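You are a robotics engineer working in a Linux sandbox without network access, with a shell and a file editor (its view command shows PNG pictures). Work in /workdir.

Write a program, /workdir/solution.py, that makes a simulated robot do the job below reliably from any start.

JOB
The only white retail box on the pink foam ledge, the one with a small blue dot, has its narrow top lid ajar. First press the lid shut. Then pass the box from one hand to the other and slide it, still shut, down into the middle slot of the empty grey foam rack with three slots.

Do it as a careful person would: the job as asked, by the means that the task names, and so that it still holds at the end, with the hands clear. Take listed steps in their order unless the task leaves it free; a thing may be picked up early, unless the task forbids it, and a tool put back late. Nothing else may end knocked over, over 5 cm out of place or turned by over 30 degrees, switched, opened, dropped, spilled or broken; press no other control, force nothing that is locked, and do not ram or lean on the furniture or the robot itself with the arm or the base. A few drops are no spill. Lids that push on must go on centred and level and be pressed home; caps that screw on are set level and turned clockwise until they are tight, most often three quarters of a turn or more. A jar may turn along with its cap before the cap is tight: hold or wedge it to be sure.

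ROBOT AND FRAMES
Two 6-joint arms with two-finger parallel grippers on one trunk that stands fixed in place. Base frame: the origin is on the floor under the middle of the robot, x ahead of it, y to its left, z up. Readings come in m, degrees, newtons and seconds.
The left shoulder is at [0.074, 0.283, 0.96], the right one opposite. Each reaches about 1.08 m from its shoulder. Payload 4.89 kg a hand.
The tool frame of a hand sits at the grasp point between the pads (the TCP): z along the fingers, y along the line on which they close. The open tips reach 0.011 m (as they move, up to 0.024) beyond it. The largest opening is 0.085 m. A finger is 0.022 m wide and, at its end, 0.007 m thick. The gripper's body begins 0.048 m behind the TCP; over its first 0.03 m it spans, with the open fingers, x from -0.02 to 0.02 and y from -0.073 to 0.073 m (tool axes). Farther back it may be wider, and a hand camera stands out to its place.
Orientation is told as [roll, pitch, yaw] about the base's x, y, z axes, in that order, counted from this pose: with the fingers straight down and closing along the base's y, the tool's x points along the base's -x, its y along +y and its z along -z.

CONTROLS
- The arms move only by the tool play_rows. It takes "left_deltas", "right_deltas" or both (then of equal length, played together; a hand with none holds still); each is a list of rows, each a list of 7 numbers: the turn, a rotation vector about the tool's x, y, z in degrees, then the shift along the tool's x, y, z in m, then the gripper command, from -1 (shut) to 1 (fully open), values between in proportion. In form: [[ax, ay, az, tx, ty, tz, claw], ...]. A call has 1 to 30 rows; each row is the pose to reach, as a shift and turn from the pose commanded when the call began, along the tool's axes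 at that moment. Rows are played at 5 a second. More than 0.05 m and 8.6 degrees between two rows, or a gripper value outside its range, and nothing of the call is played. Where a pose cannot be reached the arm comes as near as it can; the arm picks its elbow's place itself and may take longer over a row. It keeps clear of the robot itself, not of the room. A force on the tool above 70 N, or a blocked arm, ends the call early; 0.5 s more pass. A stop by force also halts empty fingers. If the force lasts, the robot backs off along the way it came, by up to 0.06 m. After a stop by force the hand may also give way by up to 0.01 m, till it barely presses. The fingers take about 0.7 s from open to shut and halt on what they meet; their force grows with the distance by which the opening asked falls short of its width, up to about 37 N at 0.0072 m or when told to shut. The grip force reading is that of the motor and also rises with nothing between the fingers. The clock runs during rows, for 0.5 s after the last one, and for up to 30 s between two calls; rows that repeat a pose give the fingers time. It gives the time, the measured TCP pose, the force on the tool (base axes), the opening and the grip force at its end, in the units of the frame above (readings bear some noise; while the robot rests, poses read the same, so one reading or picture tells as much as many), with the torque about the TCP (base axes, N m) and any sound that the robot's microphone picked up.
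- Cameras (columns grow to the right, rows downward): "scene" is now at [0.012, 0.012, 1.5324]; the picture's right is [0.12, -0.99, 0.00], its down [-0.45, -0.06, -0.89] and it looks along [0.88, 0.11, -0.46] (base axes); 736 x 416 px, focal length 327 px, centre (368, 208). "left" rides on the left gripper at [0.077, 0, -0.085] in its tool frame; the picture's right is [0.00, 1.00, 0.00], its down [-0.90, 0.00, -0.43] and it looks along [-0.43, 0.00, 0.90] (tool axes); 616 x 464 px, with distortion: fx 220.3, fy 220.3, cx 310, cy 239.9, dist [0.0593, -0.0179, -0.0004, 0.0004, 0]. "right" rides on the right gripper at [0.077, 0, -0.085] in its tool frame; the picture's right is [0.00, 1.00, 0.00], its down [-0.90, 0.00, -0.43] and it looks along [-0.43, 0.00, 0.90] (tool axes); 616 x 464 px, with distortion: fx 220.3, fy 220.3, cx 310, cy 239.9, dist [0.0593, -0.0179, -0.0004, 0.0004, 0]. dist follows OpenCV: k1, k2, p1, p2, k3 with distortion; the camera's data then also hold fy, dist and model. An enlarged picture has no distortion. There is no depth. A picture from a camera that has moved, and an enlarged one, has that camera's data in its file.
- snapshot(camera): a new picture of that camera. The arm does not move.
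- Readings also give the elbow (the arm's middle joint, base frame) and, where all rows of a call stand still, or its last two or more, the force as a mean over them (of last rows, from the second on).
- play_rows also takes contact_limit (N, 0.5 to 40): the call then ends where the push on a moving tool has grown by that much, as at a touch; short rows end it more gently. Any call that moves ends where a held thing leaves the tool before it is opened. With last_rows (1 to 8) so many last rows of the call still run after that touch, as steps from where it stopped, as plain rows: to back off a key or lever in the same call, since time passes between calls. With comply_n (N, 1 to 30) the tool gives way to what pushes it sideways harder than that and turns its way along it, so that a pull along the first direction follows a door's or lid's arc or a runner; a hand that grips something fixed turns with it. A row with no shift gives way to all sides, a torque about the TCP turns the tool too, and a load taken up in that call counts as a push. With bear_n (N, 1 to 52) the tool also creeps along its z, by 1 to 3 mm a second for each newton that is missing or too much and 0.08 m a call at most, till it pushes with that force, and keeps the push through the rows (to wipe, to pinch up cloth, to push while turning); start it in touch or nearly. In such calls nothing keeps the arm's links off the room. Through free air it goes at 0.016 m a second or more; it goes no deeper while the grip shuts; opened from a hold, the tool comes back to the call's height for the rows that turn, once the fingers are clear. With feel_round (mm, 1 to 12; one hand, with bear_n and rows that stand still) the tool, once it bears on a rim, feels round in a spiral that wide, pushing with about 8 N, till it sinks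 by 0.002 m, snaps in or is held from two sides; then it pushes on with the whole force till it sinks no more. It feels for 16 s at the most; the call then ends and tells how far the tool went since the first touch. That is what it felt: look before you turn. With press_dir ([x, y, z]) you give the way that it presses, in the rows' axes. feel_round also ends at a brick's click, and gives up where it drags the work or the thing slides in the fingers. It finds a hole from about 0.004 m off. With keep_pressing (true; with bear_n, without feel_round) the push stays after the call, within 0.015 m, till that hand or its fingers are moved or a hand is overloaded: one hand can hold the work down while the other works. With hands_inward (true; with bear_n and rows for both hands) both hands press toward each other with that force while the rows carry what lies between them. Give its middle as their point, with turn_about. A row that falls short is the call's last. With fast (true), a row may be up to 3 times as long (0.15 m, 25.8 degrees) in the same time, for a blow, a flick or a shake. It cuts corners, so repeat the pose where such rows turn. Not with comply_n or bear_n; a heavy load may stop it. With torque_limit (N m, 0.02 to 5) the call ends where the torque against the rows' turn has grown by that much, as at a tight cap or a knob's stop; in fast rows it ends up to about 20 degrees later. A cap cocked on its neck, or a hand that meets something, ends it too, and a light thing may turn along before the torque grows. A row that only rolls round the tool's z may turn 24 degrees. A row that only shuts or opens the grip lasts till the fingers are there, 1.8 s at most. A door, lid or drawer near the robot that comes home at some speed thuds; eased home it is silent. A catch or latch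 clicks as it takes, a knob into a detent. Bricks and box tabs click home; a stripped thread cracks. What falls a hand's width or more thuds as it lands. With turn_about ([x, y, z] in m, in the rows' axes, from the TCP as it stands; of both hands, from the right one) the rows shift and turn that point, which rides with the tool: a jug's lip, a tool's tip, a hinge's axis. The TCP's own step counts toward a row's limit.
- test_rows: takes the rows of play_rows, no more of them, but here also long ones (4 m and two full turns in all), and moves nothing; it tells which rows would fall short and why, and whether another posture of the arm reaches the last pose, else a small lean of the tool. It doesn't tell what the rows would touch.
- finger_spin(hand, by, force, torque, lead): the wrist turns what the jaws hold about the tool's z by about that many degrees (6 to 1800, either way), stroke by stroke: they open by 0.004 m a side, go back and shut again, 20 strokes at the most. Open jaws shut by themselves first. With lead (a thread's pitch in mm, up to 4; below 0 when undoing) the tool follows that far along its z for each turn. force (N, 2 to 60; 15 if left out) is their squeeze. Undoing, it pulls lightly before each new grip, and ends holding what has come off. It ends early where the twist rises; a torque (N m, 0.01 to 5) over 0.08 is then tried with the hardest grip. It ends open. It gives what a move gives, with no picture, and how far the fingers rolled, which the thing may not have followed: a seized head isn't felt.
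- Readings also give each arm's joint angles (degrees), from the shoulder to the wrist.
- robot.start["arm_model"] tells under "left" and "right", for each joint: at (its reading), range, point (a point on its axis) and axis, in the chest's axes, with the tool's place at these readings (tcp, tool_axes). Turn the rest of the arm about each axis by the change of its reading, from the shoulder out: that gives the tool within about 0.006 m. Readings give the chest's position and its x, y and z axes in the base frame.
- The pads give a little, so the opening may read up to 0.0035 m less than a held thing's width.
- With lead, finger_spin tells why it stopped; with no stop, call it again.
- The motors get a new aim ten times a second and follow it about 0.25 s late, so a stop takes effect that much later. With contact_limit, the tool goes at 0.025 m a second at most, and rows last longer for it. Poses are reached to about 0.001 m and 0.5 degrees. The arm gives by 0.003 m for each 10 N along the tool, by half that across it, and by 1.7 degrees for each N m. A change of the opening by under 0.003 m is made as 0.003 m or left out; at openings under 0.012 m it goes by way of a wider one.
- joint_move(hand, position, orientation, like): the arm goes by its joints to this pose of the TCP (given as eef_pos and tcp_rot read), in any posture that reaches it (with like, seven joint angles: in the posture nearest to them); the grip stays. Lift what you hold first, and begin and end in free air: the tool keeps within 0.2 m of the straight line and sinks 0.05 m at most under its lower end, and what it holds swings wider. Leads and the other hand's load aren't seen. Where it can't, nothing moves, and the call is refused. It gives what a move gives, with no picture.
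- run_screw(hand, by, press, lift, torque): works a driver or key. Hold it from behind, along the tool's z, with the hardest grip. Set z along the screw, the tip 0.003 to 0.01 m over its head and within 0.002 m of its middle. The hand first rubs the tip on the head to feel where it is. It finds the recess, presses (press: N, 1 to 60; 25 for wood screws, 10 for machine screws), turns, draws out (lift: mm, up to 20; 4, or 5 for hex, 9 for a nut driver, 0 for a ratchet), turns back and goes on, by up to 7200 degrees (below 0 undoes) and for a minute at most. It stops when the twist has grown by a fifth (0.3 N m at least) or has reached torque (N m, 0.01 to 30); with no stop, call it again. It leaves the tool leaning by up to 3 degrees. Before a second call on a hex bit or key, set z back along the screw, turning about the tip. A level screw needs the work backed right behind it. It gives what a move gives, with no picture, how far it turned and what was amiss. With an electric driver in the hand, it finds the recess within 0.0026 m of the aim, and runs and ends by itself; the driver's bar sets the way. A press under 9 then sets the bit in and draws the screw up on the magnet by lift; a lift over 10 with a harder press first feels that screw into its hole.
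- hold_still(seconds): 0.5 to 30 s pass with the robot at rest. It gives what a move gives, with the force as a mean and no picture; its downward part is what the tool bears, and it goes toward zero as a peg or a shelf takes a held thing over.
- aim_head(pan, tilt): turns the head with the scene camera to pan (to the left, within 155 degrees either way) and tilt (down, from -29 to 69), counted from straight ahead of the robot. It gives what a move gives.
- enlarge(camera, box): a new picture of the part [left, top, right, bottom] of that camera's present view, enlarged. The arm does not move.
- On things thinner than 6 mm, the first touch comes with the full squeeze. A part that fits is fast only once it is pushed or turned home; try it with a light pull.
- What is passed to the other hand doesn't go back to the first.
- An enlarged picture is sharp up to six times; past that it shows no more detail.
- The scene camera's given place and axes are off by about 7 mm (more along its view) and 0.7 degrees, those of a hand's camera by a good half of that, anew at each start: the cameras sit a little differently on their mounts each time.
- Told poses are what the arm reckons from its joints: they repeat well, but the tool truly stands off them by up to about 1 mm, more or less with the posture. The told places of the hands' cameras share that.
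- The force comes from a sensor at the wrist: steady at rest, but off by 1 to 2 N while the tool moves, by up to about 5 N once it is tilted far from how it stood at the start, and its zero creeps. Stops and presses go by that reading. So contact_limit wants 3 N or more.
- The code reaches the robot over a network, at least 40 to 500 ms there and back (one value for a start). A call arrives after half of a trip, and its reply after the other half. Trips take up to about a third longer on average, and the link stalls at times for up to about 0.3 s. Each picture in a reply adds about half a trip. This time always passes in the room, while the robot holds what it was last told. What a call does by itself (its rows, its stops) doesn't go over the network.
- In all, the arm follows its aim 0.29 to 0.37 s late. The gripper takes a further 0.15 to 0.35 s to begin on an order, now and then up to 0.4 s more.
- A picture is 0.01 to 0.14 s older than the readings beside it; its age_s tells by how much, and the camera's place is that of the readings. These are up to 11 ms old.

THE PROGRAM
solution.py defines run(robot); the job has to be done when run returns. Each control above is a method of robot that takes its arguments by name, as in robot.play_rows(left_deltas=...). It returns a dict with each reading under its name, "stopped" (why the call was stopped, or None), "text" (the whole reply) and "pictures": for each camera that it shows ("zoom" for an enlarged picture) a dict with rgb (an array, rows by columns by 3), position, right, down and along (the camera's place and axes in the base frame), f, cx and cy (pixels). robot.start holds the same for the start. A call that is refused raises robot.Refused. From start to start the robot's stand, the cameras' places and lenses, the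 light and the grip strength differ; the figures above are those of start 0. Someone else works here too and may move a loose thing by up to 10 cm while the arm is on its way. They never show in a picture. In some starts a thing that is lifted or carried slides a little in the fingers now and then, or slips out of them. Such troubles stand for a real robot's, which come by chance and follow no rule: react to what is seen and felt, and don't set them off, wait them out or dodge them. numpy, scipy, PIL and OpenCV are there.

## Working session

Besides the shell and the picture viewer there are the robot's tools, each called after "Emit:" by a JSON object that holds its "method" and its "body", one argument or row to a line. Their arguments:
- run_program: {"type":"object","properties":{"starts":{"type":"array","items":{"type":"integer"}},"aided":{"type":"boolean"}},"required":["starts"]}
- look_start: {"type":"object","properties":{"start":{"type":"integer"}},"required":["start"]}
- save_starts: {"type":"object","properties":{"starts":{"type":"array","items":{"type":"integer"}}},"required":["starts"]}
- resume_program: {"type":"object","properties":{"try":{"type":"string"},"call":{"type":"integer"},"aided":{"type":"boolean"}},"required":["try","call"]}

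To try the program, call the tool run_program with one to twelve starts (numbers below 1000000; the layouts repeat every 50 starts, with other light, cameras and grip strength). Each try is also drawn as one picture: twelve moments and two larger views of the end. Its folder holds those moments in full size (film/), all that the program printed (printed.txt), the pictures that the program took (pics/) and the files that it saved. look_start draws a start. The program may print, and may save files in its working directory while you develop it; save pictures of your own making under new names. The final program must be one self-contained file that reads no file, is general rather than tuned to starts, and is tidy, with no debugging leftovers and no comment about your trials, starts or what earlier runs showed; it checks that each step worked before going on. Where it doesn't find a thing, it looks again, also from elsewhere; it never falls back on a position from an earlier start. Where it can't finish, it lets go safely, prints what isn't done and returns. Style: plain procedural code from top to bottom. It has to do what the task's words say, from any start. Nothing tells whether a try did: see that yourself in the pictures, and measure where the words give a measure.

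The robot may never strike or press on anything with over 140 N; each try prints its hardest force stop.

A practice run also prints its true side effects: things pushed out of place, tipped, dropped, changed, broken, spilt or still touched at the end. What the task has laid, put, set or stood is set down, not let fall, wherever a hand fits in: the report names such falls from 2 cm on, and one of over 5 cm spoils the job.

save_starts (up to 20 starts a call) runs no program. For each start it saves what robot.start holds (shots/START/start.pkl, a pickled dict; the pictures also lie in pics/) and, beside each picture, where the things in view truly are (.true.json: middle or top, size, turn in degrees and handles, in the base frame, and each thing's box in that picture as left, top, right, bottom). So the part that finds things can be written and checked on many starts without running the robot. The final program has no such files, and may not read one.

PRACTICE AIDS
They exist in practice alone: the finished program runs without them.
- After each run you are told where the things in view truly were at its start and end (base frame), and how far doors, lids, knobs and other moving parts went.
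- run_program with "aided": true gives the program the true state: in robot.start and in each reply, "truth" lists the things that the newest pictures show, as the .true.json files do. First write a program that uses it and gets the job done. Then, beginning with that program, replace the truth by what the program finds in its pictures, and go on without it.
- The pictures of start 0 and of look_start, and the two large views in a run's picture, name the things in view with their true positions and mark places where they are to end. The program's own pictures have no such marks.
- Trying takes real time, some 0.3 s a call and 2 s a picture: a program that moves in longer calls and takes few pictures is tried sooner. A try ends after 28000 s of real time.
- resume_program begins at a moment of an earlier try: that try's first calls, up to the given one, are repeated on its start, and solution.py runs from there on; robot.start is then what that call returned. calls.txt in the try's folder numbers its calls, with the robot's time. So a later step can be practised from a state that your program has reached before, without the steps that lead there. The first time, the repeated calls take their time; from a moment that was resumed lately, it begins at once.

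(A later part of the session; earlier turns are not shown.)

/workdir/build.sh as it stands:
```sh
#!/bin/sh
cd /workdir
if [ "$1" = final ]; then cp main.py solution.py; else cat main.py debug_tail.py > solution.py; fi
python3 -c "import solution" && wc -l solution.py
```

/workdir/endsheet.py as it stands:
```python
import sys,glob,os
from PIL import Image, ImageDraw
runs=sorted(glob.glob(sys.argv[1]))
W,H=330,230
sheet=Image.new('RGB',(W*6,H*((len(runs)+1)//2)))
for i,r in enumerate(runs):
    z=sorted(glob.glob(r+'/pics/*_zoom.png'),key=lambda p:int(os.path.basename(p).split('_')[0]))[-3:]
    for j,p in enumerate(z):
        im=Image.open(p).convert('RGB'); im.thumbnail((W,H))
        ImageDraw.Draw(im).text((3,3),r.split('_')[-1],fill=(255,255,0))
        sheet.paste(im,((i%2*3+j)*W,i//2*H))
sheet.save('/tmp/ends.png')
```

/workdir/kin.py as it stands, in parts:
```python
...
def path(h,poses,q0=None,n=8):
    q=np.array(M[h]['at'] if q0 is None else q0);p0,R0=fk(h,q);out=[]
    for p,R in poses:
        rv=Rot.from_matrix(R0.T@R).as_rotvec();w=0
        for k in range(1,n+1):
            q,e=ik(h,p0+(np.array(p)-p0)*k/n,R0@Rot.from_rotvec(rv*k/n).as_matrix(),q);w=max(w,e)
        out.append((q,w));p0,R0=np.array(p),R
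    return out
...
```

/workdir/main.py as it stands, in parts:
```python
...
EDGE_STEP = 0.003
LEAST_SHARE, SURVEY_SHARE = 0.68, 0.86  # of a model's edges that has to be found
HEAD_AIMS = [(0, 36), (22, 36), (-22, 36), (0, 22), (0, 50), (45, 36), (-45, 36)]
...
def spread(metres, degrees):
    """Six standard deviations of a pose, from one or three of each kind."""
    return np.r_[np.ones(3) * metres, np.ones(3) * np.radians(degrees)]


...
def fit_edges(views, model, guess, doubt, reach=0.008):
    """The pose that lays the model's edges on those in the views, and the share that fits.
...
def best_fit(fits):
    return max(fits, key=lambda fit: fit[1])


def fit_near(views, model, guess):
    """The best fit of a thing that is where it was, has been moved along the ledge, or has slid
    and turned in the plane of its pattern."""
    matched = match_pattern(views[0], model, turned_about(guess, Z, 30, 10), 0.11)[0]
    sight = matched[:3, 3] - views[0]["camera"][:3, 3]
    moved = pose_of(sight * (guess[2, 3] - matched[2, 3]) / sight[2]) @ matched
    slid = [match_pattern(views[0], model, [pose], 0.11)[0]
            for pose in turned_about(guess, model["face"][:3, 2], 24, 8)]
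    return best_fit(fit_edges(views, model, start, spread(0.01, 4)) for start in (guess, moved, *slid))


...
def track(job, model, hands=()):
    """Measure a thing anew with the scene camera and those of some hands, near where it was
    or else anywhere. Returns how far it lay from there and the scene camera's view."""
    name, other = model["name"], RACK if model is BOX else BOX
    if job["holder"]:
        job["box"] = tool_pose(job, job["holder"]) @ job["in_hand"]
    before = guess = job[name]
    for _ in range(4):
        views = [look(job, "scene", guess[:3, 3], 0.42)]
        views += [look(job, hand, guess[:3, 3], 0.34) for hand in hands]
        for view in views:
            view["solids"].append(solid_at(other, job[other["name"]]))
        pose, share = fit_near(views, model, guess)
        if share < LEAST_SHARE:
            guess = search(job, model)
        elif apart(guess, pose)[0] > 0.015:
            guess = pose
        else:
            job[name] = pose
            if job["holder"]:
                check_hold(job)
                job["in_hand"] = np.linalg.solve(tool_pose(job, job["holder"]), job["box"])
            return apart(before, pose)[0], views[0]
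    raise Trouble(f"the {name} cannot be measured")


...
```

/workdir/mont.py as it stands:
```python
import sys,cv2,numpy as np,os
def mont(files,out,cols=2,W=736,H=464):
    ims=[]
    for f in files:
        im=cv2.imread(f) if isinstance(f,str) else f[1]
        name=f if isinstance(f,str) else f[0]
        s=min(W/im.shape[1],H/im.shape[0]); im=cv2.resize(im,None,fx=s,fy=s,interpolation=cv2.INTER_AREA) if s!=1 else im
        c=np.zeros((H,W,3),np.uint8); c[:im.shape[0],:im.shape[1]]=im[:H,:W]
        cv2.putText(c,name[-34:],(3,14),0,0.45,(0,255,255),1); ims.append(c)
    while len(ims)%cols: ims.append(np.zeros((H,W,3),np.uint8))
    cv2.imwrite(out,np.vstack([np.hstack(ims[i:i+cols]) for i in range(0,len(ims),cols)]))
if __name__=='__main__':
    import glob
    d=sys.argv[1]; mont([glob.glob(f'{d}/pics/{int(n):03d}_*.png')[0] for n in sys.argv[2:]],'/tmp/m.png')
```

```bash
cd /workdir && python - <<'E'
s=open('main.py').read()
def rep(a,b):
    global s
    assert s.count(a)==1,a
    s=s.replace(a,b)
s=s.replace('SURVEY_SHARE','CLEAR_SHARE')
rep('''    """The best fit of a thing that is where it was, has been moved along the ledge, or has slid
    and turned in the plane of its pattern."""''','''    """The pose of a thing that is where it was, has been moved along the ledge, or has slid
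    and turned in the plane of its pattern; None if the views don't show it."""''')
rep('''    return best_fit(fit_edges(views, model, start, spread(0.01, 4)) for start in (guess, moved, *slid))
''','''    starts = [guess, moved, *slid]
    pose, share = best_fit(fit_edges(views, model, start, spread(0.01, 4)) for start in starts)
    # The cameras may disagree a little on a thing that each of them sees clearly.
    alone = [fit_edges([view], model, pose, spread(0.002, 0.5), 0.003)[1] for view in views]
    return pose if share > LEAST_SHARE or np.mean(alone) > CLEAR_SHARE else None
''')
rep('''        pose, share = fit_near(views, model, guess)
        if share < LEAST_SHARE:
''','''        pose = fit_near(views, model, guess)
        if pose is None:
''')
open('main.py','w').write(s)
E
./build.sh final && cmp main.py solution.py && awk 'length>104' solution.py | wc -l && python -m pyflakes solution.py 2>&1 | head -3; diff main_v1.py solution.py | grep -c '^[<>]'; grep -n 'fit_near\|CLEAR_SHARE' solution.py
```

```text
1022 solution.py
0
python3.13: No module named pyflakes
50
50:LEAST_SHARE, CLEAR_SHARE = 0.68, 0.86  # of a model's edges that has to be found
357:def fit_near(views, model, guess):
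369:    return pose if share > LEAST_SHARE or np.mean(alone) > CLEAR_SHARE else None
588:        pose = fit_near(views, model, guess)
613:    if share < CLEAR_SHARE:
```

Emit:
{"method": "run_program", "body": {
  "starts": [540211,551872,563003,574694,585135,596826,607457,618088,629719,640340,651961,662592]
}}

```text
start 540211: the program ran to its end; ended at 348 s after 312 calls; force stops 0; side effects: none; picture: runs/024_start540211/film.png
truly, at the start (base frame, m): blue-dot retail box lid middle [0.857, 0.158, 0.88], turned to 23.3 degrees (shut 0.0, open 110.0); blue-dot retail box middle [0.856, 0.158, 0.812], turned -72.0 degrees; middle rack slot top [0.865, -0.1, 0.762], turned -90.0 degrees; blue-dot retail box tuck tab middle [0.846, 0.155, 0.878], turned to 103.0 degrees (shut 90.0, open 22.0); foam box rack middle [0.866, -0.1, 0.775], turned -90.0 degrees; grey tape ball middle [0.828, -0.289, 0.755], turned -90.0 degrees; yellow film scrap middle [0.802, -0.425, 0.765], turned -90.0 degrees; mobile phone middle [0.856, 0.358, 0.754], turned -89.0 degrees
truly, at the end (base frame, m): blue-dot retail box lid middle [0.876, -0.1, 0.887], turned to -0.0 degrees (shut 0.0, open 110.0); blue-dot retail box middle [0.87, -0.1, 0.824], turned -90.0 degrees; middle rack slot top [0.865, -0.1, 0.762], turned -90.0 degrees; yellow film scrap middle [0.802, -0.425, 0.765], turned -90.0 degrees; yellow film scrap middle [0.797, -0.507, 0.767], turned -90.0 degrees
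truly, parts that move: blue-dot retail box lid turns from 0 (shut) to 110 (open) degrees: 23.3 at the start, -0 to 23.3 on the way, -0 at the end; blue-dot retail box tuck tab turns from 90 (shut) to 22 (open) degrees: 103 at the start, 87.9 to 103 on the way, 88.1 at the end; blue-dot retail box left dust flap turns from 0 (shut) to 90 (open) degrees: 13.4 at the start, 0.9 to 13.4 on the way, 0.9 at the end; first green pallet slides from 0 (shut) to 343 (open) mm: -0 at the start, -0 to -0 on the way, -0 at the end; pink-dot retail box left dust flap turns from 0 (shut) to 90 (open) degrees: 80 at the start, 80 to 80 on the way, 80 at the end; blue-dot retail box right dust flap turns from 0 (shut) to 90 (open) degrees: 13.4 at the start, 0.8 to 13.4 on the way, 0.9 at the end; pink-dot retail box tuck tab turns from 90 (shut) to 22 (open) degrees: 16 at the start, 16 to 16 on the way, 16 at the end; pink-dot retail box lid turns from 0 (shut) to 110 (open) degrees: 84.4 at the start, 84.4 to 84.4 on the way, 84.4 at the end
Trying to pass the box to the other hand: the box has slid in the fingers
Done: the box was shut and passed on, and sits in the middle slot.

start 551872: the program ran to its end; ended at 339 s after 260 calls; force stops 0; side effects: none; picture: runs/024_start551872/film.png
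truly, at the start (base frame, m): blue-dot retail box lid middle [0.807, 0.159, 0.88], turned to 23.3 degrees (shut 0.0, open 110.0); blue-dot retail box middle [0.806, 0.158, 0.812], turned -72.0 degrees; middle rack slot top [0.815, -0.1, 0.762], turned -90.0 degrees; blue-dot retail box left dust flap middle [0.783, 0.228, 0.876], turned to 13.4 degrees (shut 0.0, open 90.0); mobile phone middle [0.806, 0.358, 0.754], turned -89.0 degrees; blue-dot retail box tuck tab middle [0.796, 0.155, 0.878], turned to 103.0 degrees (shut 90.0, open 22.0); grey tape ball middle [0.778, -0.288, 0.755], turned -90.0 degrees; foam box rack middle [0.816, -0.1, 0.775], turned -90.0 degrees
truly, at the end (base frame, m): blue-dot retail box lid middle [0.826, -0.1, 0.887], turned to -0.0 degrees (shut 0.0, open 110.0); blue-dot retail box middle [0.82, -0.1, 0.824], turned -90.0 degrees; middle rack slot top [0.815, -0.1, 0.762], turned -90.0 degrees; yellow film scrap middle [0.752, -0.425, 0.765], turned -90.0 degrees; yellow film scrap middle [0.747, -0.507, 0.767], turned -90.0 degrees; grey tape ball middle [0.778, -0.288, 0.755], turned -90.0 degrees
truly, parts that move: blue-dot retail box lid turns from 0 (shut) to 110 (open) degrees: 23.3 at the start, -0 to 23.3 on the way, -0 at the end; blue-dot retail box left dust flap turns from 0 (shut) to 90 (open) degrees: 13.4 at the start, 0.9 to 13.4 on the way, 0.9 at the end; blue-dot retail box tuck tab turns from 90 (shut) to 22 (open) degrees: 103 at the start, 87.9 to 103 on the way, 88 at the end; first green pallet slides from 0 (shut) to 343 (open) mm: -0 at the start, -0 to -0 on the way, -0 at the end; blue-dot retail box right dust flap turns from 0 (shut) to 90 (open) degrees: 13.4 at the start, 0.8 to 13.4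 on the way, 0.9 at the end; pink-dot retail box left dust flap turns from 0 (shut) to 90 (open) degrees: 80 at the start, 80 to 80 on the way, 80 at the end; second green pallet slides from 0 (shut) to 343 (open) mm: 0 at the start, 0 to 0 on the way, 0 at the end; pink-dot retail box tuck tab turns from 90 (shut) to 22 (open) degrees: 16 at the start, 16 to 16 on the way, 16 at the end
Done: the box was shut and passed on, and sits in the middle slot.

start 563003: the program ran to its end; ended at 324 s after 266 calls; force stops 0; side effects: none; picture: runs/024_start563003/film.png
truly, at the start (base frame, m): blue-dot retail box lid middle [0.857, 0.158, 0.88], turned to 23.3 degrees (shut 0.0, open 110.0); blue-dot retail box middle [0.856, 0.158, 0.812], turned -72.0 degrees; middle rack slot top [0.865, -0.1, 0.762], turned -90.0 degrees; blue-dot retail box tuck tab middle [0.846, 0.155, 0.878], turned to 103.0 degrees (shut 90.0, open 22.0); foam box rack middle [0.866, -0.1, 0.775], turned -90.0 degrees; grey tape ball middle [0.828, -0.289, 0.755], turned -90.0 degrees
truly, at the end (base frame, m): blue-dot retail box lid middle [0.876, -0.1, 0.887], turned to -0.0 degrees (shut 0.0, open 110.0); blue-dot retail box middle [0.871, -0.1, 0.824], turned -90.0 degrees; middle rack slot top [0.865, -0.1, 0.762], turned -90.0 degrees; yellow film scrap middle [0.802, -0.425, 0.765], turned -90.0 degrees; yellow film scrap middle [0.797, -0.507, 0.767], turned -90.0 degrees
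truly, parts that move: blue-dot retail box lid turns from 0 (shut) to 110 (open) degrees: 23.3 at the start, -0 to 23.3 on the way, -0 at the end; blue-dot retail box tuck tab turns from 90 (shut) to 22 (open) degrees: 103 at the start, 87.9 to 103 on the way, 88 at the end; blue-dot retail box left dust flap turns from 0 (shut) to 90 (open) degrees: 13.4 at the start, 0.9 to 13.4 on the way, 0.9 at the end; first green pallet slides from 0 (shut) to 343 (open) mm: -0 at the start, -0 to -0 on the way, -0 at the end; blue-dot retail box right dust flap turns from 0 (shut) to 90 (open) degrees: 13.4 at the start, 0.8 to 13.4 on the way, 0.9 at the end; pink-dot retail box left dust flap turns from 0 (shut) to 90 (open) degrees: 80 at the start, 80 to 80 on the way, 80 at the end; pink-dot retail box tuck tab turns from 90 (shut) to 22 (open) degrees: 16 at the start, 16 to 16 on the way, 16 at the end; pink-dot retail box lid turns from 0 (shut) to 110 (open) degrees: 84.4 at the start, 84.4 to 84.4 on the way, 84.4 at the end
Done: the box was shut and passed on, and sits in the middle slot.

start 574694: the program ran to its end; ended at 286 s after 268 calls; force stops 0; side effects: none; picture: runs/024_start574694/film.png
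truly, at the start (base frame, m): blue-dot retail box lid middle [0.857, 0.158, 0.88], turned to 23.3 degrees (shut 0.0, open 110.0); blue-dot retail box middle [0.856, 0.158, 0.812], turned -72.0 degrees; middle rack slot top [0.865, -0.1, 0.762], turned -90.0 degrees; blue-dot retail box tuck tab middle [0.846, 0.155, 0.878], turned to 103.0 degrees (shut 90.0, open 22.0); mobile phone middle [0.856, 0.358, 0.754], turned -89.0 degrees
truly, at the end (base frame, m): blue-dot retail box lid middle [0.875, -0.101, 0.887], turned to -0.0 degrees (shut 0.0, open 110.0); blue-dot retail box middle [0.87, -0.101, 0.824], turned -90.0 degrees; middle rack slot top [0.865, -0.1, 0.762], turned -90.0 degrees; yellow film scrap middle [0.802, -0.425, 0.765], turned -90.0 degrees; yellow film scrap middle [0.797, -0.507, 0.767], turned -90.0 degrees
truly, parts that move: blue-dot retail box lid turns from 0 (shut) to 110 (open) degrees: 23.3 at the start, -0 to 23.3 on the way, -0 at the end; blue-dot retail box tuck tab turns from 90 (shut) to 22 (open) degrees: 103 at the start, 87.9 to 103 on the way, 88.1 at the end; blue-dot retail box left dust flap turns from 0 (shut) to 90 (open) degrees: 13.4 at the start, 0.9 to 13.4 on the way, 0.9 at the end; first green pallet slides from 0 (shut) to 343 (open) mm: -0 at the start, -0 to -0 on the way, -0 at the end; blue-dot retail box right dust flap turns from 0 (shut) to 90 (open) degrees: 13.4 at the start, 0.8 to 13.4 on the way, 0.9 at the end; pink-dot retail box left dust flap turns from 0 (shut) to 90 (open) degrees: 80 at the start, 80 to 80 on the way, 80 at the end; pink-dot retail box tuck tab turns from 90 (shut) to 22 (open) degrees: 16 at the start, 16 to 16 on the way, 16 at the end; pink-dot retail box lid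 turns from 0 (shut) to 110 (open) degrees: 84.4 at the start, 84.4 to 84.4 on the way, 84.4 at the end
Done: the box was shut and passed on, and sits in the middle slot.

start 585135: the program ran to its end; ended at 315 s after 244 calls; force stops 0; side effects: none; picture: runs/024_start585135/film.png
truly, at the start (base frame, m): blue-dot retail box lid middle [0.807, 0.158, 0.88], turned to 23.3 degrees (shut 0.0, open 110.0); blue-dot retail box middle [0.806, 0.158, 0.812], turned -72.0 degrees; middle rack slot top [0.815, -0.1, 0.762], turned -90.0 degrees; blue-dot retail box tuck tab middle [0.796, 0.155, 0.878], turned to 103.0 degrees (shut 90.0, open 22.0); foam box rack middle [0.816, -0.1, 0.775], turned -90.0 degrees; grey tape ball middle [0.778, -0.289, 0.755], turned -90.0 degrees; mobile phone middle [0.806, 0.358, 0.754], turned -89.0 degrees
truly, at the end (base frame, m): blue-dot retail box lid middle [0.826, -0.101, 0.887], turned to -0.0 degrees (shut 0.0, open 110.0); blue-dot retail box middle [0.82, -0.101, 0.824], turned -90.0 degrees; middle rack slot top [0.815, -0.1, 0.762], turned -90.0 degrees; yellow film scrap middle [0.752, -0.425, 0.765], turned -90.0 degrees; yellow film scrap middle [0.747, -0.507, 0.767], turned -90.0 degrees; grey tape ball middle [0.778, -0.289, 0.755], turned -90.0 degrees; yellow film scrap middle [0.746, -0.623, 0.765], turned -90.0 degrees
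truly, parts that move: blue-dot retail box lid turns from 0 (shut) to 110 (open) degrees: 23.3 at the start, -0 to 23.3 on the way, -0 at the end; blue-dot retail box tuck tab turns from 90 (shut) to 22 (open) degrees: 103 at the start, 87.9 to 103 on the way, 88 at the end; blue-dot retail box left dust flap turns from 0 (shut) to 90 (open) degrees: 13.4 at the start, 0.9 to 13.4 on the way, 0.9 at the end; first green pallet slides from 0 (shut) to 343 (open) mm: -0 at the start, -0 to -0 on the way, -0 at the end; pink-dot retail box left dust flap turns from 0 (shut) to 90 (open) degrees: 80 at the start, 80 to 80 on the way, 80 at the end; pink-dot retail box tuck tab turns from 90 (shut) to 22 (open) degrees: 16 at the start, 16 to 16 on the way, 16 at the end; pink-dot retail box lid turns from 0 (shut) to 110 (open) degrees: 84.4 at the start, 84.4 to 84.4 on the way, 84.4 at the end; blue-dot retail box right dust flap turns from 0 (shut) to 90 (open) degrees: 13.4 at the start, 0.8 to 13.4 on the way, 0.9 at the end
Done: the box was shut and passed on, and sits in the middle slot.

start 596826: the program ran to its end; ended at 327 s after 258 calls; force stops 0; side effects: none; picture: runs/024_start596826/film.png
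truly, at the start (base frame, m): blue-dot retail box lid middle [0.807, 0.158, 0.88], turned to 23.3 degrees (shut 0.0, open 110.0); blue-dot retail box middle [0.806, 0.158, 0.812], turned -72.0 degrees; middle rack slot top [0.815, -0.1, 0.762], turned -90.0 degrees; blue-dot retail box left dust flap middle [0.783, 0.227, 0.876], turned to 13.4 degrees (shut 0.0, open 90.0); blue-dot retail box tuck tab middle [0.796, 0.155, 0.878], turned to 103.0 degrees (shut 90.0, open 22.0); grey tape ball middle [0.778, -0.289, 0.755], turned -90.0 degrees; foam box rack middle [0.816, -0.1, 0.775], turned -90.0 degrees; mobile phone middle [0.806, 0.358, 0.754], turned -89.0 degrees; yellow film scrap middle [0.752, -0.425, 0.765], turned -90.0 degrees
truly, at the end (base frame, m): blue-dot retail box lid middle [0.826, -0.1, 0.887], turned to -0.0 degrees (shut 0.0, open 110.0); blue-dot retail box middle [0.82, -0.1, 0.824], turned -90.0 degrees; middle rack slot top [0.815, -0.1, 0.762], turned -90.0 degrees; yellow film scrap middle [0.752, -0.425, 0.765], turned -90.0 degrees; yellow film scrap middle [0.747, -0.507, 0.767], turned -90.0 degrees; grey tape ball middle [0.778, -0.289, 0.755], turned -90.0 degrees
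truly, parts that move: blue-dot retail box lid turns from 0 (shut) to 110 (open) degrees: 23.3 at the start, -0 to 23.3 on the way, -0 at the end; blue-dot retail box left dust flap turns from 0 (shut) to 90 (open) degrees: 13.4 at the start, 0.9 to 13.4 on the way, 0.9 at the end; blue-dot retail box tuck tab turns from 90 (shut) to 22 (open) degrees: 103 at the start, 87.9 to 103 on the way, 88 at the end; first green pallet slides from 0 (shut) to 343 (open) mm: -0 at the start, -0 to -0 on the way, -0 at the end; pink-dot retail box left dust flap turns from 0 (shut) to 90 (open) degrees: 80 at the start, 80 to 80 on the way, 80 at the end; pink-dot retail box tuck tab turns from 90 (shut) to 22 (open) degrees: 16 at the start, 16 to 16 on the way, 16 at the end; blue-dot retail box right dust flap turns from 0 (shut) to 90 (open) degrees: 13.4 at the start, 0.8 to 13.4 on the way, 0.9 at the end; pink-dot retail box lid turns from 0 (shut) to 110 (open) degrees: 84.4 at the start, 84.4 to 84.4 on the way, 84.4 at the end
Done: the box was shut and passed on, and sits in the middle slot.

start 607457: the program ran to its end; ended at 251 s after 258 calls; force stops 0; side effects: none; picture: runs/024_start607457/film.png
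truly, at the start (base frame, m): blue-dot retail box lid middle [0.857, 0.158, 0.88], turned to 23.3 degrees (shut 0.0, open 110.0); blue-dot retail box middle [0.856, 0.158, 0.812], turned -72.0 degrees; middle rack slot top [0.865, -0.1, 0.762], turned -90.0 degrees; blue-dot retail box tuck tab middle [0.846, 0.155, 0.878], turned to 103.0 degrees (shut 90.0, open 22.0); mobile phone middle [0.856, 0.358, 0.754], turned -89.0 degrees; foam box rack middle [0.866, -0.1, 0.775], turned -90.0 degrees
truly, at the end (base frame, m): blue-dot retail box lid middle [0.876, -0.1, 0.887], turned to -0.0 degrees (shut 0.0, open 110.0); blue-dot retail box middle [0.87, -0.1, 0.824], turned -90.0 degrees; middle rack slot top [0.865, -0.1, 0.762], turned -90.0 degrees; yellow film scrap middle [0.802, -0.425, 0.765], turned -90.0 degrees; yellow film scrap middle [0.797, -0.507, 0.767], turned -90.0 degrees
truly, parts that move: blue-dot retail box lid turns from 0 (shut) to 110 (open) degrees: 23.3 at the start, -0 to 23.3 on the way, -0 at the end; blue-dot retail box tuck tab turns from 90 (shut) to 22 (open) degrees: 103 at the start, 87.9 to 103 on the way, 88 at the end; blue-dot retail box left dust flap turns from 0 (shut) to 90 (open) degrees: 13.4 at the start, 0.9 to 13.4 on the way, 0.9 at the end; first green pallet slides from 0 (shut) to 343 (open) mm: -0 at the start, -0 to -0 on the way, -0 at the end; blue-dot retail box right dust flap turns from 0 (shut) to 90 (open) degrees: 13.4 at the start, 0.8 to 13.4 on the way, 0.9 at the end; pink-dot retail box left dust flap turns from 0 (shut) to 90 (open) degrees: 80 at the start, 80 to 80 on the way, 80 at the end; pink-dot retail box tuck tab turns from 90 (shut) to 22 (open) degrees: 16 at the start,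 16 to 16 on the way, 16 at the end; pink-dot retail box lid turns from 0 (shut) to 110 (open) degrees: 84.4 at the start, 84.4 to 84.4 on the way, 84.4 at the end
Done: the box was shut and passed on, and sits in the middle slot.

start 618088: the program ran to its end; ended at 269 s after 242 calls; force stops 0; side effects: none; picture: runs/024_start618088/film.png
truly, at the start (base frame, m): blue-dot retail box lid middle [0.857, 0.159, 0.88], turned to 23.3 degrees (shut 0.0, open 110.0); blue-dot retail box middle [0.856, 0.158, 0.812], turned -72.0 degrees; middle rack slot top [0.865, -0.1, 0.762], turned -90.0 degrees; blue-dot retail box tuck tab middle [0.846, 0.155, 0.878], turned to 103.0 degrees (shut 90.0, open 22.0); mobile phone middle [0.856, 0.358, 0.754], turned -89.0 degrees
truly, at the end (base frame, m): blue-dot retail box lid middle [0.876, -0.1, 0.887], turned to -0.0 degrees (shut 0.0, open 110.0); blue-dot retail box middle [0.87, -0.1, 0.824], turned -90.0 degrees; middle rack slot top [0.865, -0.1, 0.762], turned -90.0 degrees; yellow film scrap middle [0.802, -0.425, 0.765], turned -90.0 degrees; yellow film scrap middle [0.797, -0.507, 0.767], turned -90.0 degrees
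truly, parts that move: blue-dot retail box lid turns from 0 (shut) to 110 (open) degrees: 23.3 at the start, -0 to 23.3 on the way, -0 at the end; blue-dot retail box tuck tab turns from 90 (shut) to 22 (open) degrees: 103 at the start, 87.9 to 103 on the way, 88 at the end; blue-dot retail box left dust flap turns from 0 (shut) to 90 (open) degrees: 13.4 at the start, 0.9 to 13.4 on the way, 0.9 at the end; first green pallet slides from 0 (shut) to 343 (open) mm: -0 at the start, -0 to -0 on the way, -0 at the end; pink-dot retail box left dust flap turns from 0 (shut) to 90 (open) degrees: 80 at the start, 80 to 80 on the way, 80 at the end; blue-dot retail box right dust flap turns from 0 (shut) to 90 (open) degrees: 13.4 at the start, 0.8 to 13.4 on the way, 0.9 at the end; second green pallet slides from 0 (shut) to 343 (open) mm: 0 at the start, 0 to 0 on the way, 0 at the end; pink-dot retail box tuck tab turns from 90 (shut) to 22 (open) degrees: 16 at the start, 16 to 16 on the way, 16 at the end
Done: the box was shut and passed on, and sits in the middle slot.

start 629719: the program ran to its end; ended at 275 s after 262 calls; force stops 0; side effects: none; picture: runs/024_start629719/film.png
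truly, at the start (base frame, m): blue-dot retail box lid middle [0.857, 0.158, 0.88], turned to 23.3 degrees (shut 0.0, open 110.0); blue-dot retail box middle [0.856, 0.158, 0.812], turned -72.0 degrees; middle rack slot top [0.865, -0.1, 0.762], turned -90.0 degrees; blue-dot retail box tuck tab middle [0.846, 0.155, 0.878], turned to 103.0 degrees (shut 90.0, open 22.0); foam box rack middle [0.866, -0.1, 0.775], turned -90.0 degrees; grey tape ball middle [0.828, -0.289, 0.755], turned -90.0 degrees
truly, at the end (base frame, m): blue-dot retail box lid middle [0.875, -0.1, 0.887], turned to -0.0 degrees (shut 0.0, open 110.0); blue-dot retail box middle [0.869, -0.1, 0.824], turned -90.0 degrees; middle rack slot top [0.865, -0.1, 0.762], turned -90.0 degrees; yellow film scrap middle [0.802, -0.425, 0.765], turned -90.0 degrees; yellow film scrap middle [0.797, -0.507, 0.767], turned -90.0 degrees
truly, parts that move: blue-dot retail box lid turns from 0 (shut) to 110 (open) degrees: 23.3 at the start, -0 to 23.3 on the way, -0 at the end; blue-dot retail box tuck tab turns from 90 (shut) to 22 (open) degrees: 103 at the start, 87.9 to 103 on the way, 88 at the end; blue-dot retail box left dust flap turns from 0 (shut) to 90 (open) degrees: 13.4 at the start, 0.9 to 13.4 on the way, 0.9 at the end; first green pallet slides from 0 (shut) to 343 (open) mm: -0 at the start, -0 to -0 on the way, -0 at the end; pink-dot retail box left dust flap turns from 0 (shut) to 90 (open) degrees: 80 at the start, 80 to 80 on the way, 80 at the end; blue-dot retail box right dust flap turns from 0 (shut) to 90 (open) degrees: 13.4 at the start, 0.8 to 13.4 on the way, 0.9 at the end; second green pallet slides from 0 (shut) to 343 (open) mm: 0 at the start, 0 to 0 on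 the way, 0 at the end; pink-dot retail box tuck tab turns from 90 (shut) to 22 (open) degrees: 16 at the start, 16 to 16 on the way, 16 at the end
Done: the box was shut and passed on, and sits in the middle slot.

start 640340: the program ran to its end; ended at 296 s after 250 calls; force stops 0; side effects: none; picture: runs/024_start640340/film.png
truly, at the start (base frame, m): blue-dot retail box lid middle [0.857, 0.158, 0.88], turned to 23.3 degrees (shut 0.0, open 110.0); blue-dot retail box middle [0.856, 0.158, 0.812], turned -72.0 degrees; middle rack slot top [0.865, -0.1, 0.762], turned -90.0 degrees; blue-dot retail box left dust flap middle [0.833, 0.227, 0.876], turned to 13.4 degrees (shut 0.0, open 90.0); blue-dot retail box tuck tab middle [0.846, 0.155, 0.878], turned to 103.0 degrees (shut 90.0, open 22.0); grey tape ball middle [0.828, -0.289, 0.755], turned -90.0 degrees; mobile phone middle [0.856, 0.358, 0.754], turned -89.0 degrees; foam box rack middle [0.866, -0.1, 0.775], turned -90.0 degrees; yellow film scrap middle [0.797, -0.507, 0.767], turned -90.0 degrees
truly, at the end (base frame, m): blue-dot retail box lid middle [0.875, -0.1, 0.887], turned to -0.0 degrees (shut 0.0, open 110.0); blue-dot retail box middle [0.87, -0.1, 0.824], turned -90.0 degrees; middle rack slot top [0.865, -0.1, 0.762], turned -90.0 degrees; yellow film scrap middle [0.802, -0.425, 0.765], turned -90.0 degrees; yellow film scrap middle [0.797, -0.507, 0.767], turned -90.0 degrees
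truly, parts that move: blue-dot retail box lid turns from 0 (shut) to 110 (open) degrees: 23.3 at the start, -0 to 23.3 on the way, -0 at the end; blue-dot retail box left dust flap turns from 0 (shut) to 90 (open) degrees: 13.4 at the start, 0.9 to 13.4 on the way, 0.9 at the end; blue-dot retail box tuck tab turns from 90 (shut) to 22 (open) degrees: 103 at the start, 87.9 to 103 on the way, 88.1 at the end; first green pallet slides from 0 (shut) to 343 (open) mm: -0 at the start, -0 to -0 on the way, -0 at the end; pink-dot retail box left dust flap turns from 0 (shut) to 90 (open) degrees: 80 at the start, 80 to 80 on the way, 80 at the end; blue-dot retail box right dust flap turns from 0 (shut) to 90 (open) degrees: 13.4 at the start, 0.8 to 13.4 on the way, 0.9 at the end; pink-dot retail box tuck tab turns from 90 (shut) to 22 (open) degrees: 16 at the start, 16 to 16 on the way, 16 at the end; pink-dot retail box lid turns from 0 (shut) to 110 (open) degrees: 84.4 at the start, 84.4 to 84.4 on the way, 84.4 at the end
Done: the box was shut and passed on, and sits in the middle slot.

start 651961: the program ran to its end; ended at 254 s after 264 calls; force stops 0; side effects: none; picture: runs/024_start651961/film.png
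truly, at the start (base frame, m): blue-dot retail box lid middle [0.857, 0.158, 0.88], turned to 23.3 degrees (shut 0.0, open 110.0); blue-dot retail box middle [0.856, 0.158, 0.812], turned -72.0 degrees; middle rack slot top [0.865, -0.1, 0.762], turned -90.0 degrees; foam box rack middle [0.866, -0.1, 0.775], turned -90.0 degrees; grey tape ball middle [0.828, -0.289, 0.755], turned -90.0 degrees; blue-dot retail box tuck tab middle [0.846, 0.155, 0.878], turned to 103.0 degrees (shut 90.0, open 22.0); yellow film scrap middle [0.802, -0.425, 0.765], turned -90.0 degrees
truly, at the end (base frame, m): blue-dot retail box lid middle [0.876, -0.101, 0.887], turned to -0.0 degrees (shut 0.0, open 110.0); blue-dot retail box middle [0.87, -0.101, 0.824], turned -90.0 degrees; middle rack slot top [0.865, -0.1, 0.762], turned -90.0 degrees; yellow film scrap middle [0.802, -0.425, 0.765], turned -90.0 degrees; yellow film scrap middle [0.797, -0.507, 0.767], turned -90.0 degrees
truly, parts that move: blue-dot retail box lid turns from 0 (shut) to 110 (open) degrees: 23.3 at the start, -0 to 23.3 on the way, -0 at the end; blue-dot retail box tuck tab turns from 90 (shut) to 22 (open) degrees: 103 at the start, 87.9 to 103 on the way, 88 at the end; blue-dot retail box left dust flap turns from 0 (shut) to 90 (open) degrees: 13.4 at the start, 0.9 to 13.4 on the way, 0.9 at the end; first green pallet slides from 0 (shut) to 343 (open) mm: -0 at the start, -0 to -0 on the way, -0 at the end; pink-dot retail box left dust flap turns from 0 (shut) to 90 (open) degrees: 80 at the start, 80 to 80 on the way, 80 at the end; blue-dot retail box right dust flap turns from 0 (shut) to 90 (open) degrees: 13.4 at the start, 0.8 to 13.4 on the way, 0.9 at the end; second green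 pallet slides from 0 (shut) to 343 (open) mm: 0 at the start, 0 to 0 on the way, 0 at the end; pink-dot retail box tuck tab turns from 90 (shut) to 22 (open) degrees: 16 at the start, 16 to 16 on the way, 16 at the end
Done: the box was shut and passed on, and sits in the middle slot.

start 662592: the program ran to its end; ended at 283 s after 296 calls; force stops 0; side effects: none; picture: runs/024_start662592/film.png
truly, at the start (base frame, m): blue-dot retail box lid middle [0.857, 0.158, 0.88], turned to 23.3 degrees (shut 0.0, open 110.0); blue-dot retail box middle [0.856, 0.158, 0.812], turned -72.0 degrees; middle rack slot top [0.865, -0.1, 0.762], turned -90.0 degrees; blue-dot retail box tuck tab middle [0.846, 0.155, 0.878], turned to 103.0 degrees (shut 90.0, open 22.0); mobile phone middle [0.856, 0.358, 0.754], turned -89.0 degrees; grey tape ball middle [0.828, -0.289, 0.755], turned -90.0 degrees; foam box rack middle [0.866, -0.1, 0.775], turned -90.0 degrees
truly, at the end (base frame, m): blue-dot retail box lid middle [0.876, -0.099, 0.887], turned to -0.0 degrees (shut 0.0, open 110.0); blue-dot retail box middle [0.87, -0.099, 0.824], turned -90.0 degrees; middle rack slot top [0.865, -0.1, 0.762], turned -90.0 degrees; yellow film scrap middle [0.802, -0.425, 0.765], turned -90.0 degrees; yellow film scrap middle [0.797, -0.507, 0.767], turned -90.0 degrees
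truly, parts that move: blue-dot retail box lid turns from 0 (shut) to 110 (open) degrees: 23.3 at the start, -0 to 23.3 on the way, -0 at the end; blue-dot retail box tuck tab turns from 90 (shut) to 22 (open) degrees: 103 at the start, 87.9 to 103 on the way, 88.1 at the end; blue-dot retail box left dust flap turns from 0 (shut) to 90 (open) degrees: 13.4 at the start, 0.9 to 13.4 on the way, 0.9 at the end; first green pallet slides from 0 (shut) to 343 (open) mm: -0 at the start, -0 to -0 on the way, -0 at the end; pink-dot retail box left dust flap turns from 0 (shut) to 90 (open) degrees: 80 at the start, 80 to 80 on the way, 80 at the end; pink-dot retail box tuck tab turns from 90 (shut) to 22 (open) degrees: 16 at the start, 16 to 16 on the way, 16 at the end; pink-dot retail box lid turns from 0 (shut) to 110 (open) degrees: 84.4 at the start, 84.4 to 84.4 on the way, 84.4 at the end; blue-dot retail box right dust flap turns from 0 (shut) to 90 (open) degrees: 13.4 at the start, 0.8 to 13.4 on the way, 0.9 at the end
Trying to pass the box to the other hand: the box has slid in the fingers
Done: the box was shut and passed on, and sits in the middle slot.
```

```bash
cd /workdir && python endsheet.py 'runs/024_start*' && python -c "
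from PIL import Image
im=Image.open('/tmp/ends.png'); im.resize((im.width*3//4,im.height*3//4),Image.LANCZOS).save('/tmp/ends.png')" && cat > t17.py <<'E'
import sys,glob,os,numpy as np, main as S
from dev import load
from mont import mont
ims=[]
for d in sys.argv[1:]:
    P=sorted(glob.glob(d+'/pics/*.png'),key=lambda s:int(os.path.basename(s).split('_')[0]))
    Z=[b for a,b in zip(P,P[1:]) if a.endswith('scene.png') and b.endswith('zoom.png')]
    ims+=[(d[-6:]+' '+os.path.basename(z)[:3],__import__('cv2').imread(z)) for z in Z[12:24]]
mont(ims,'/tmp/m.png',6,260,150)
E
python t17.py runs/024_start540211 runs/024_start662592
```

```text
(no output)
```

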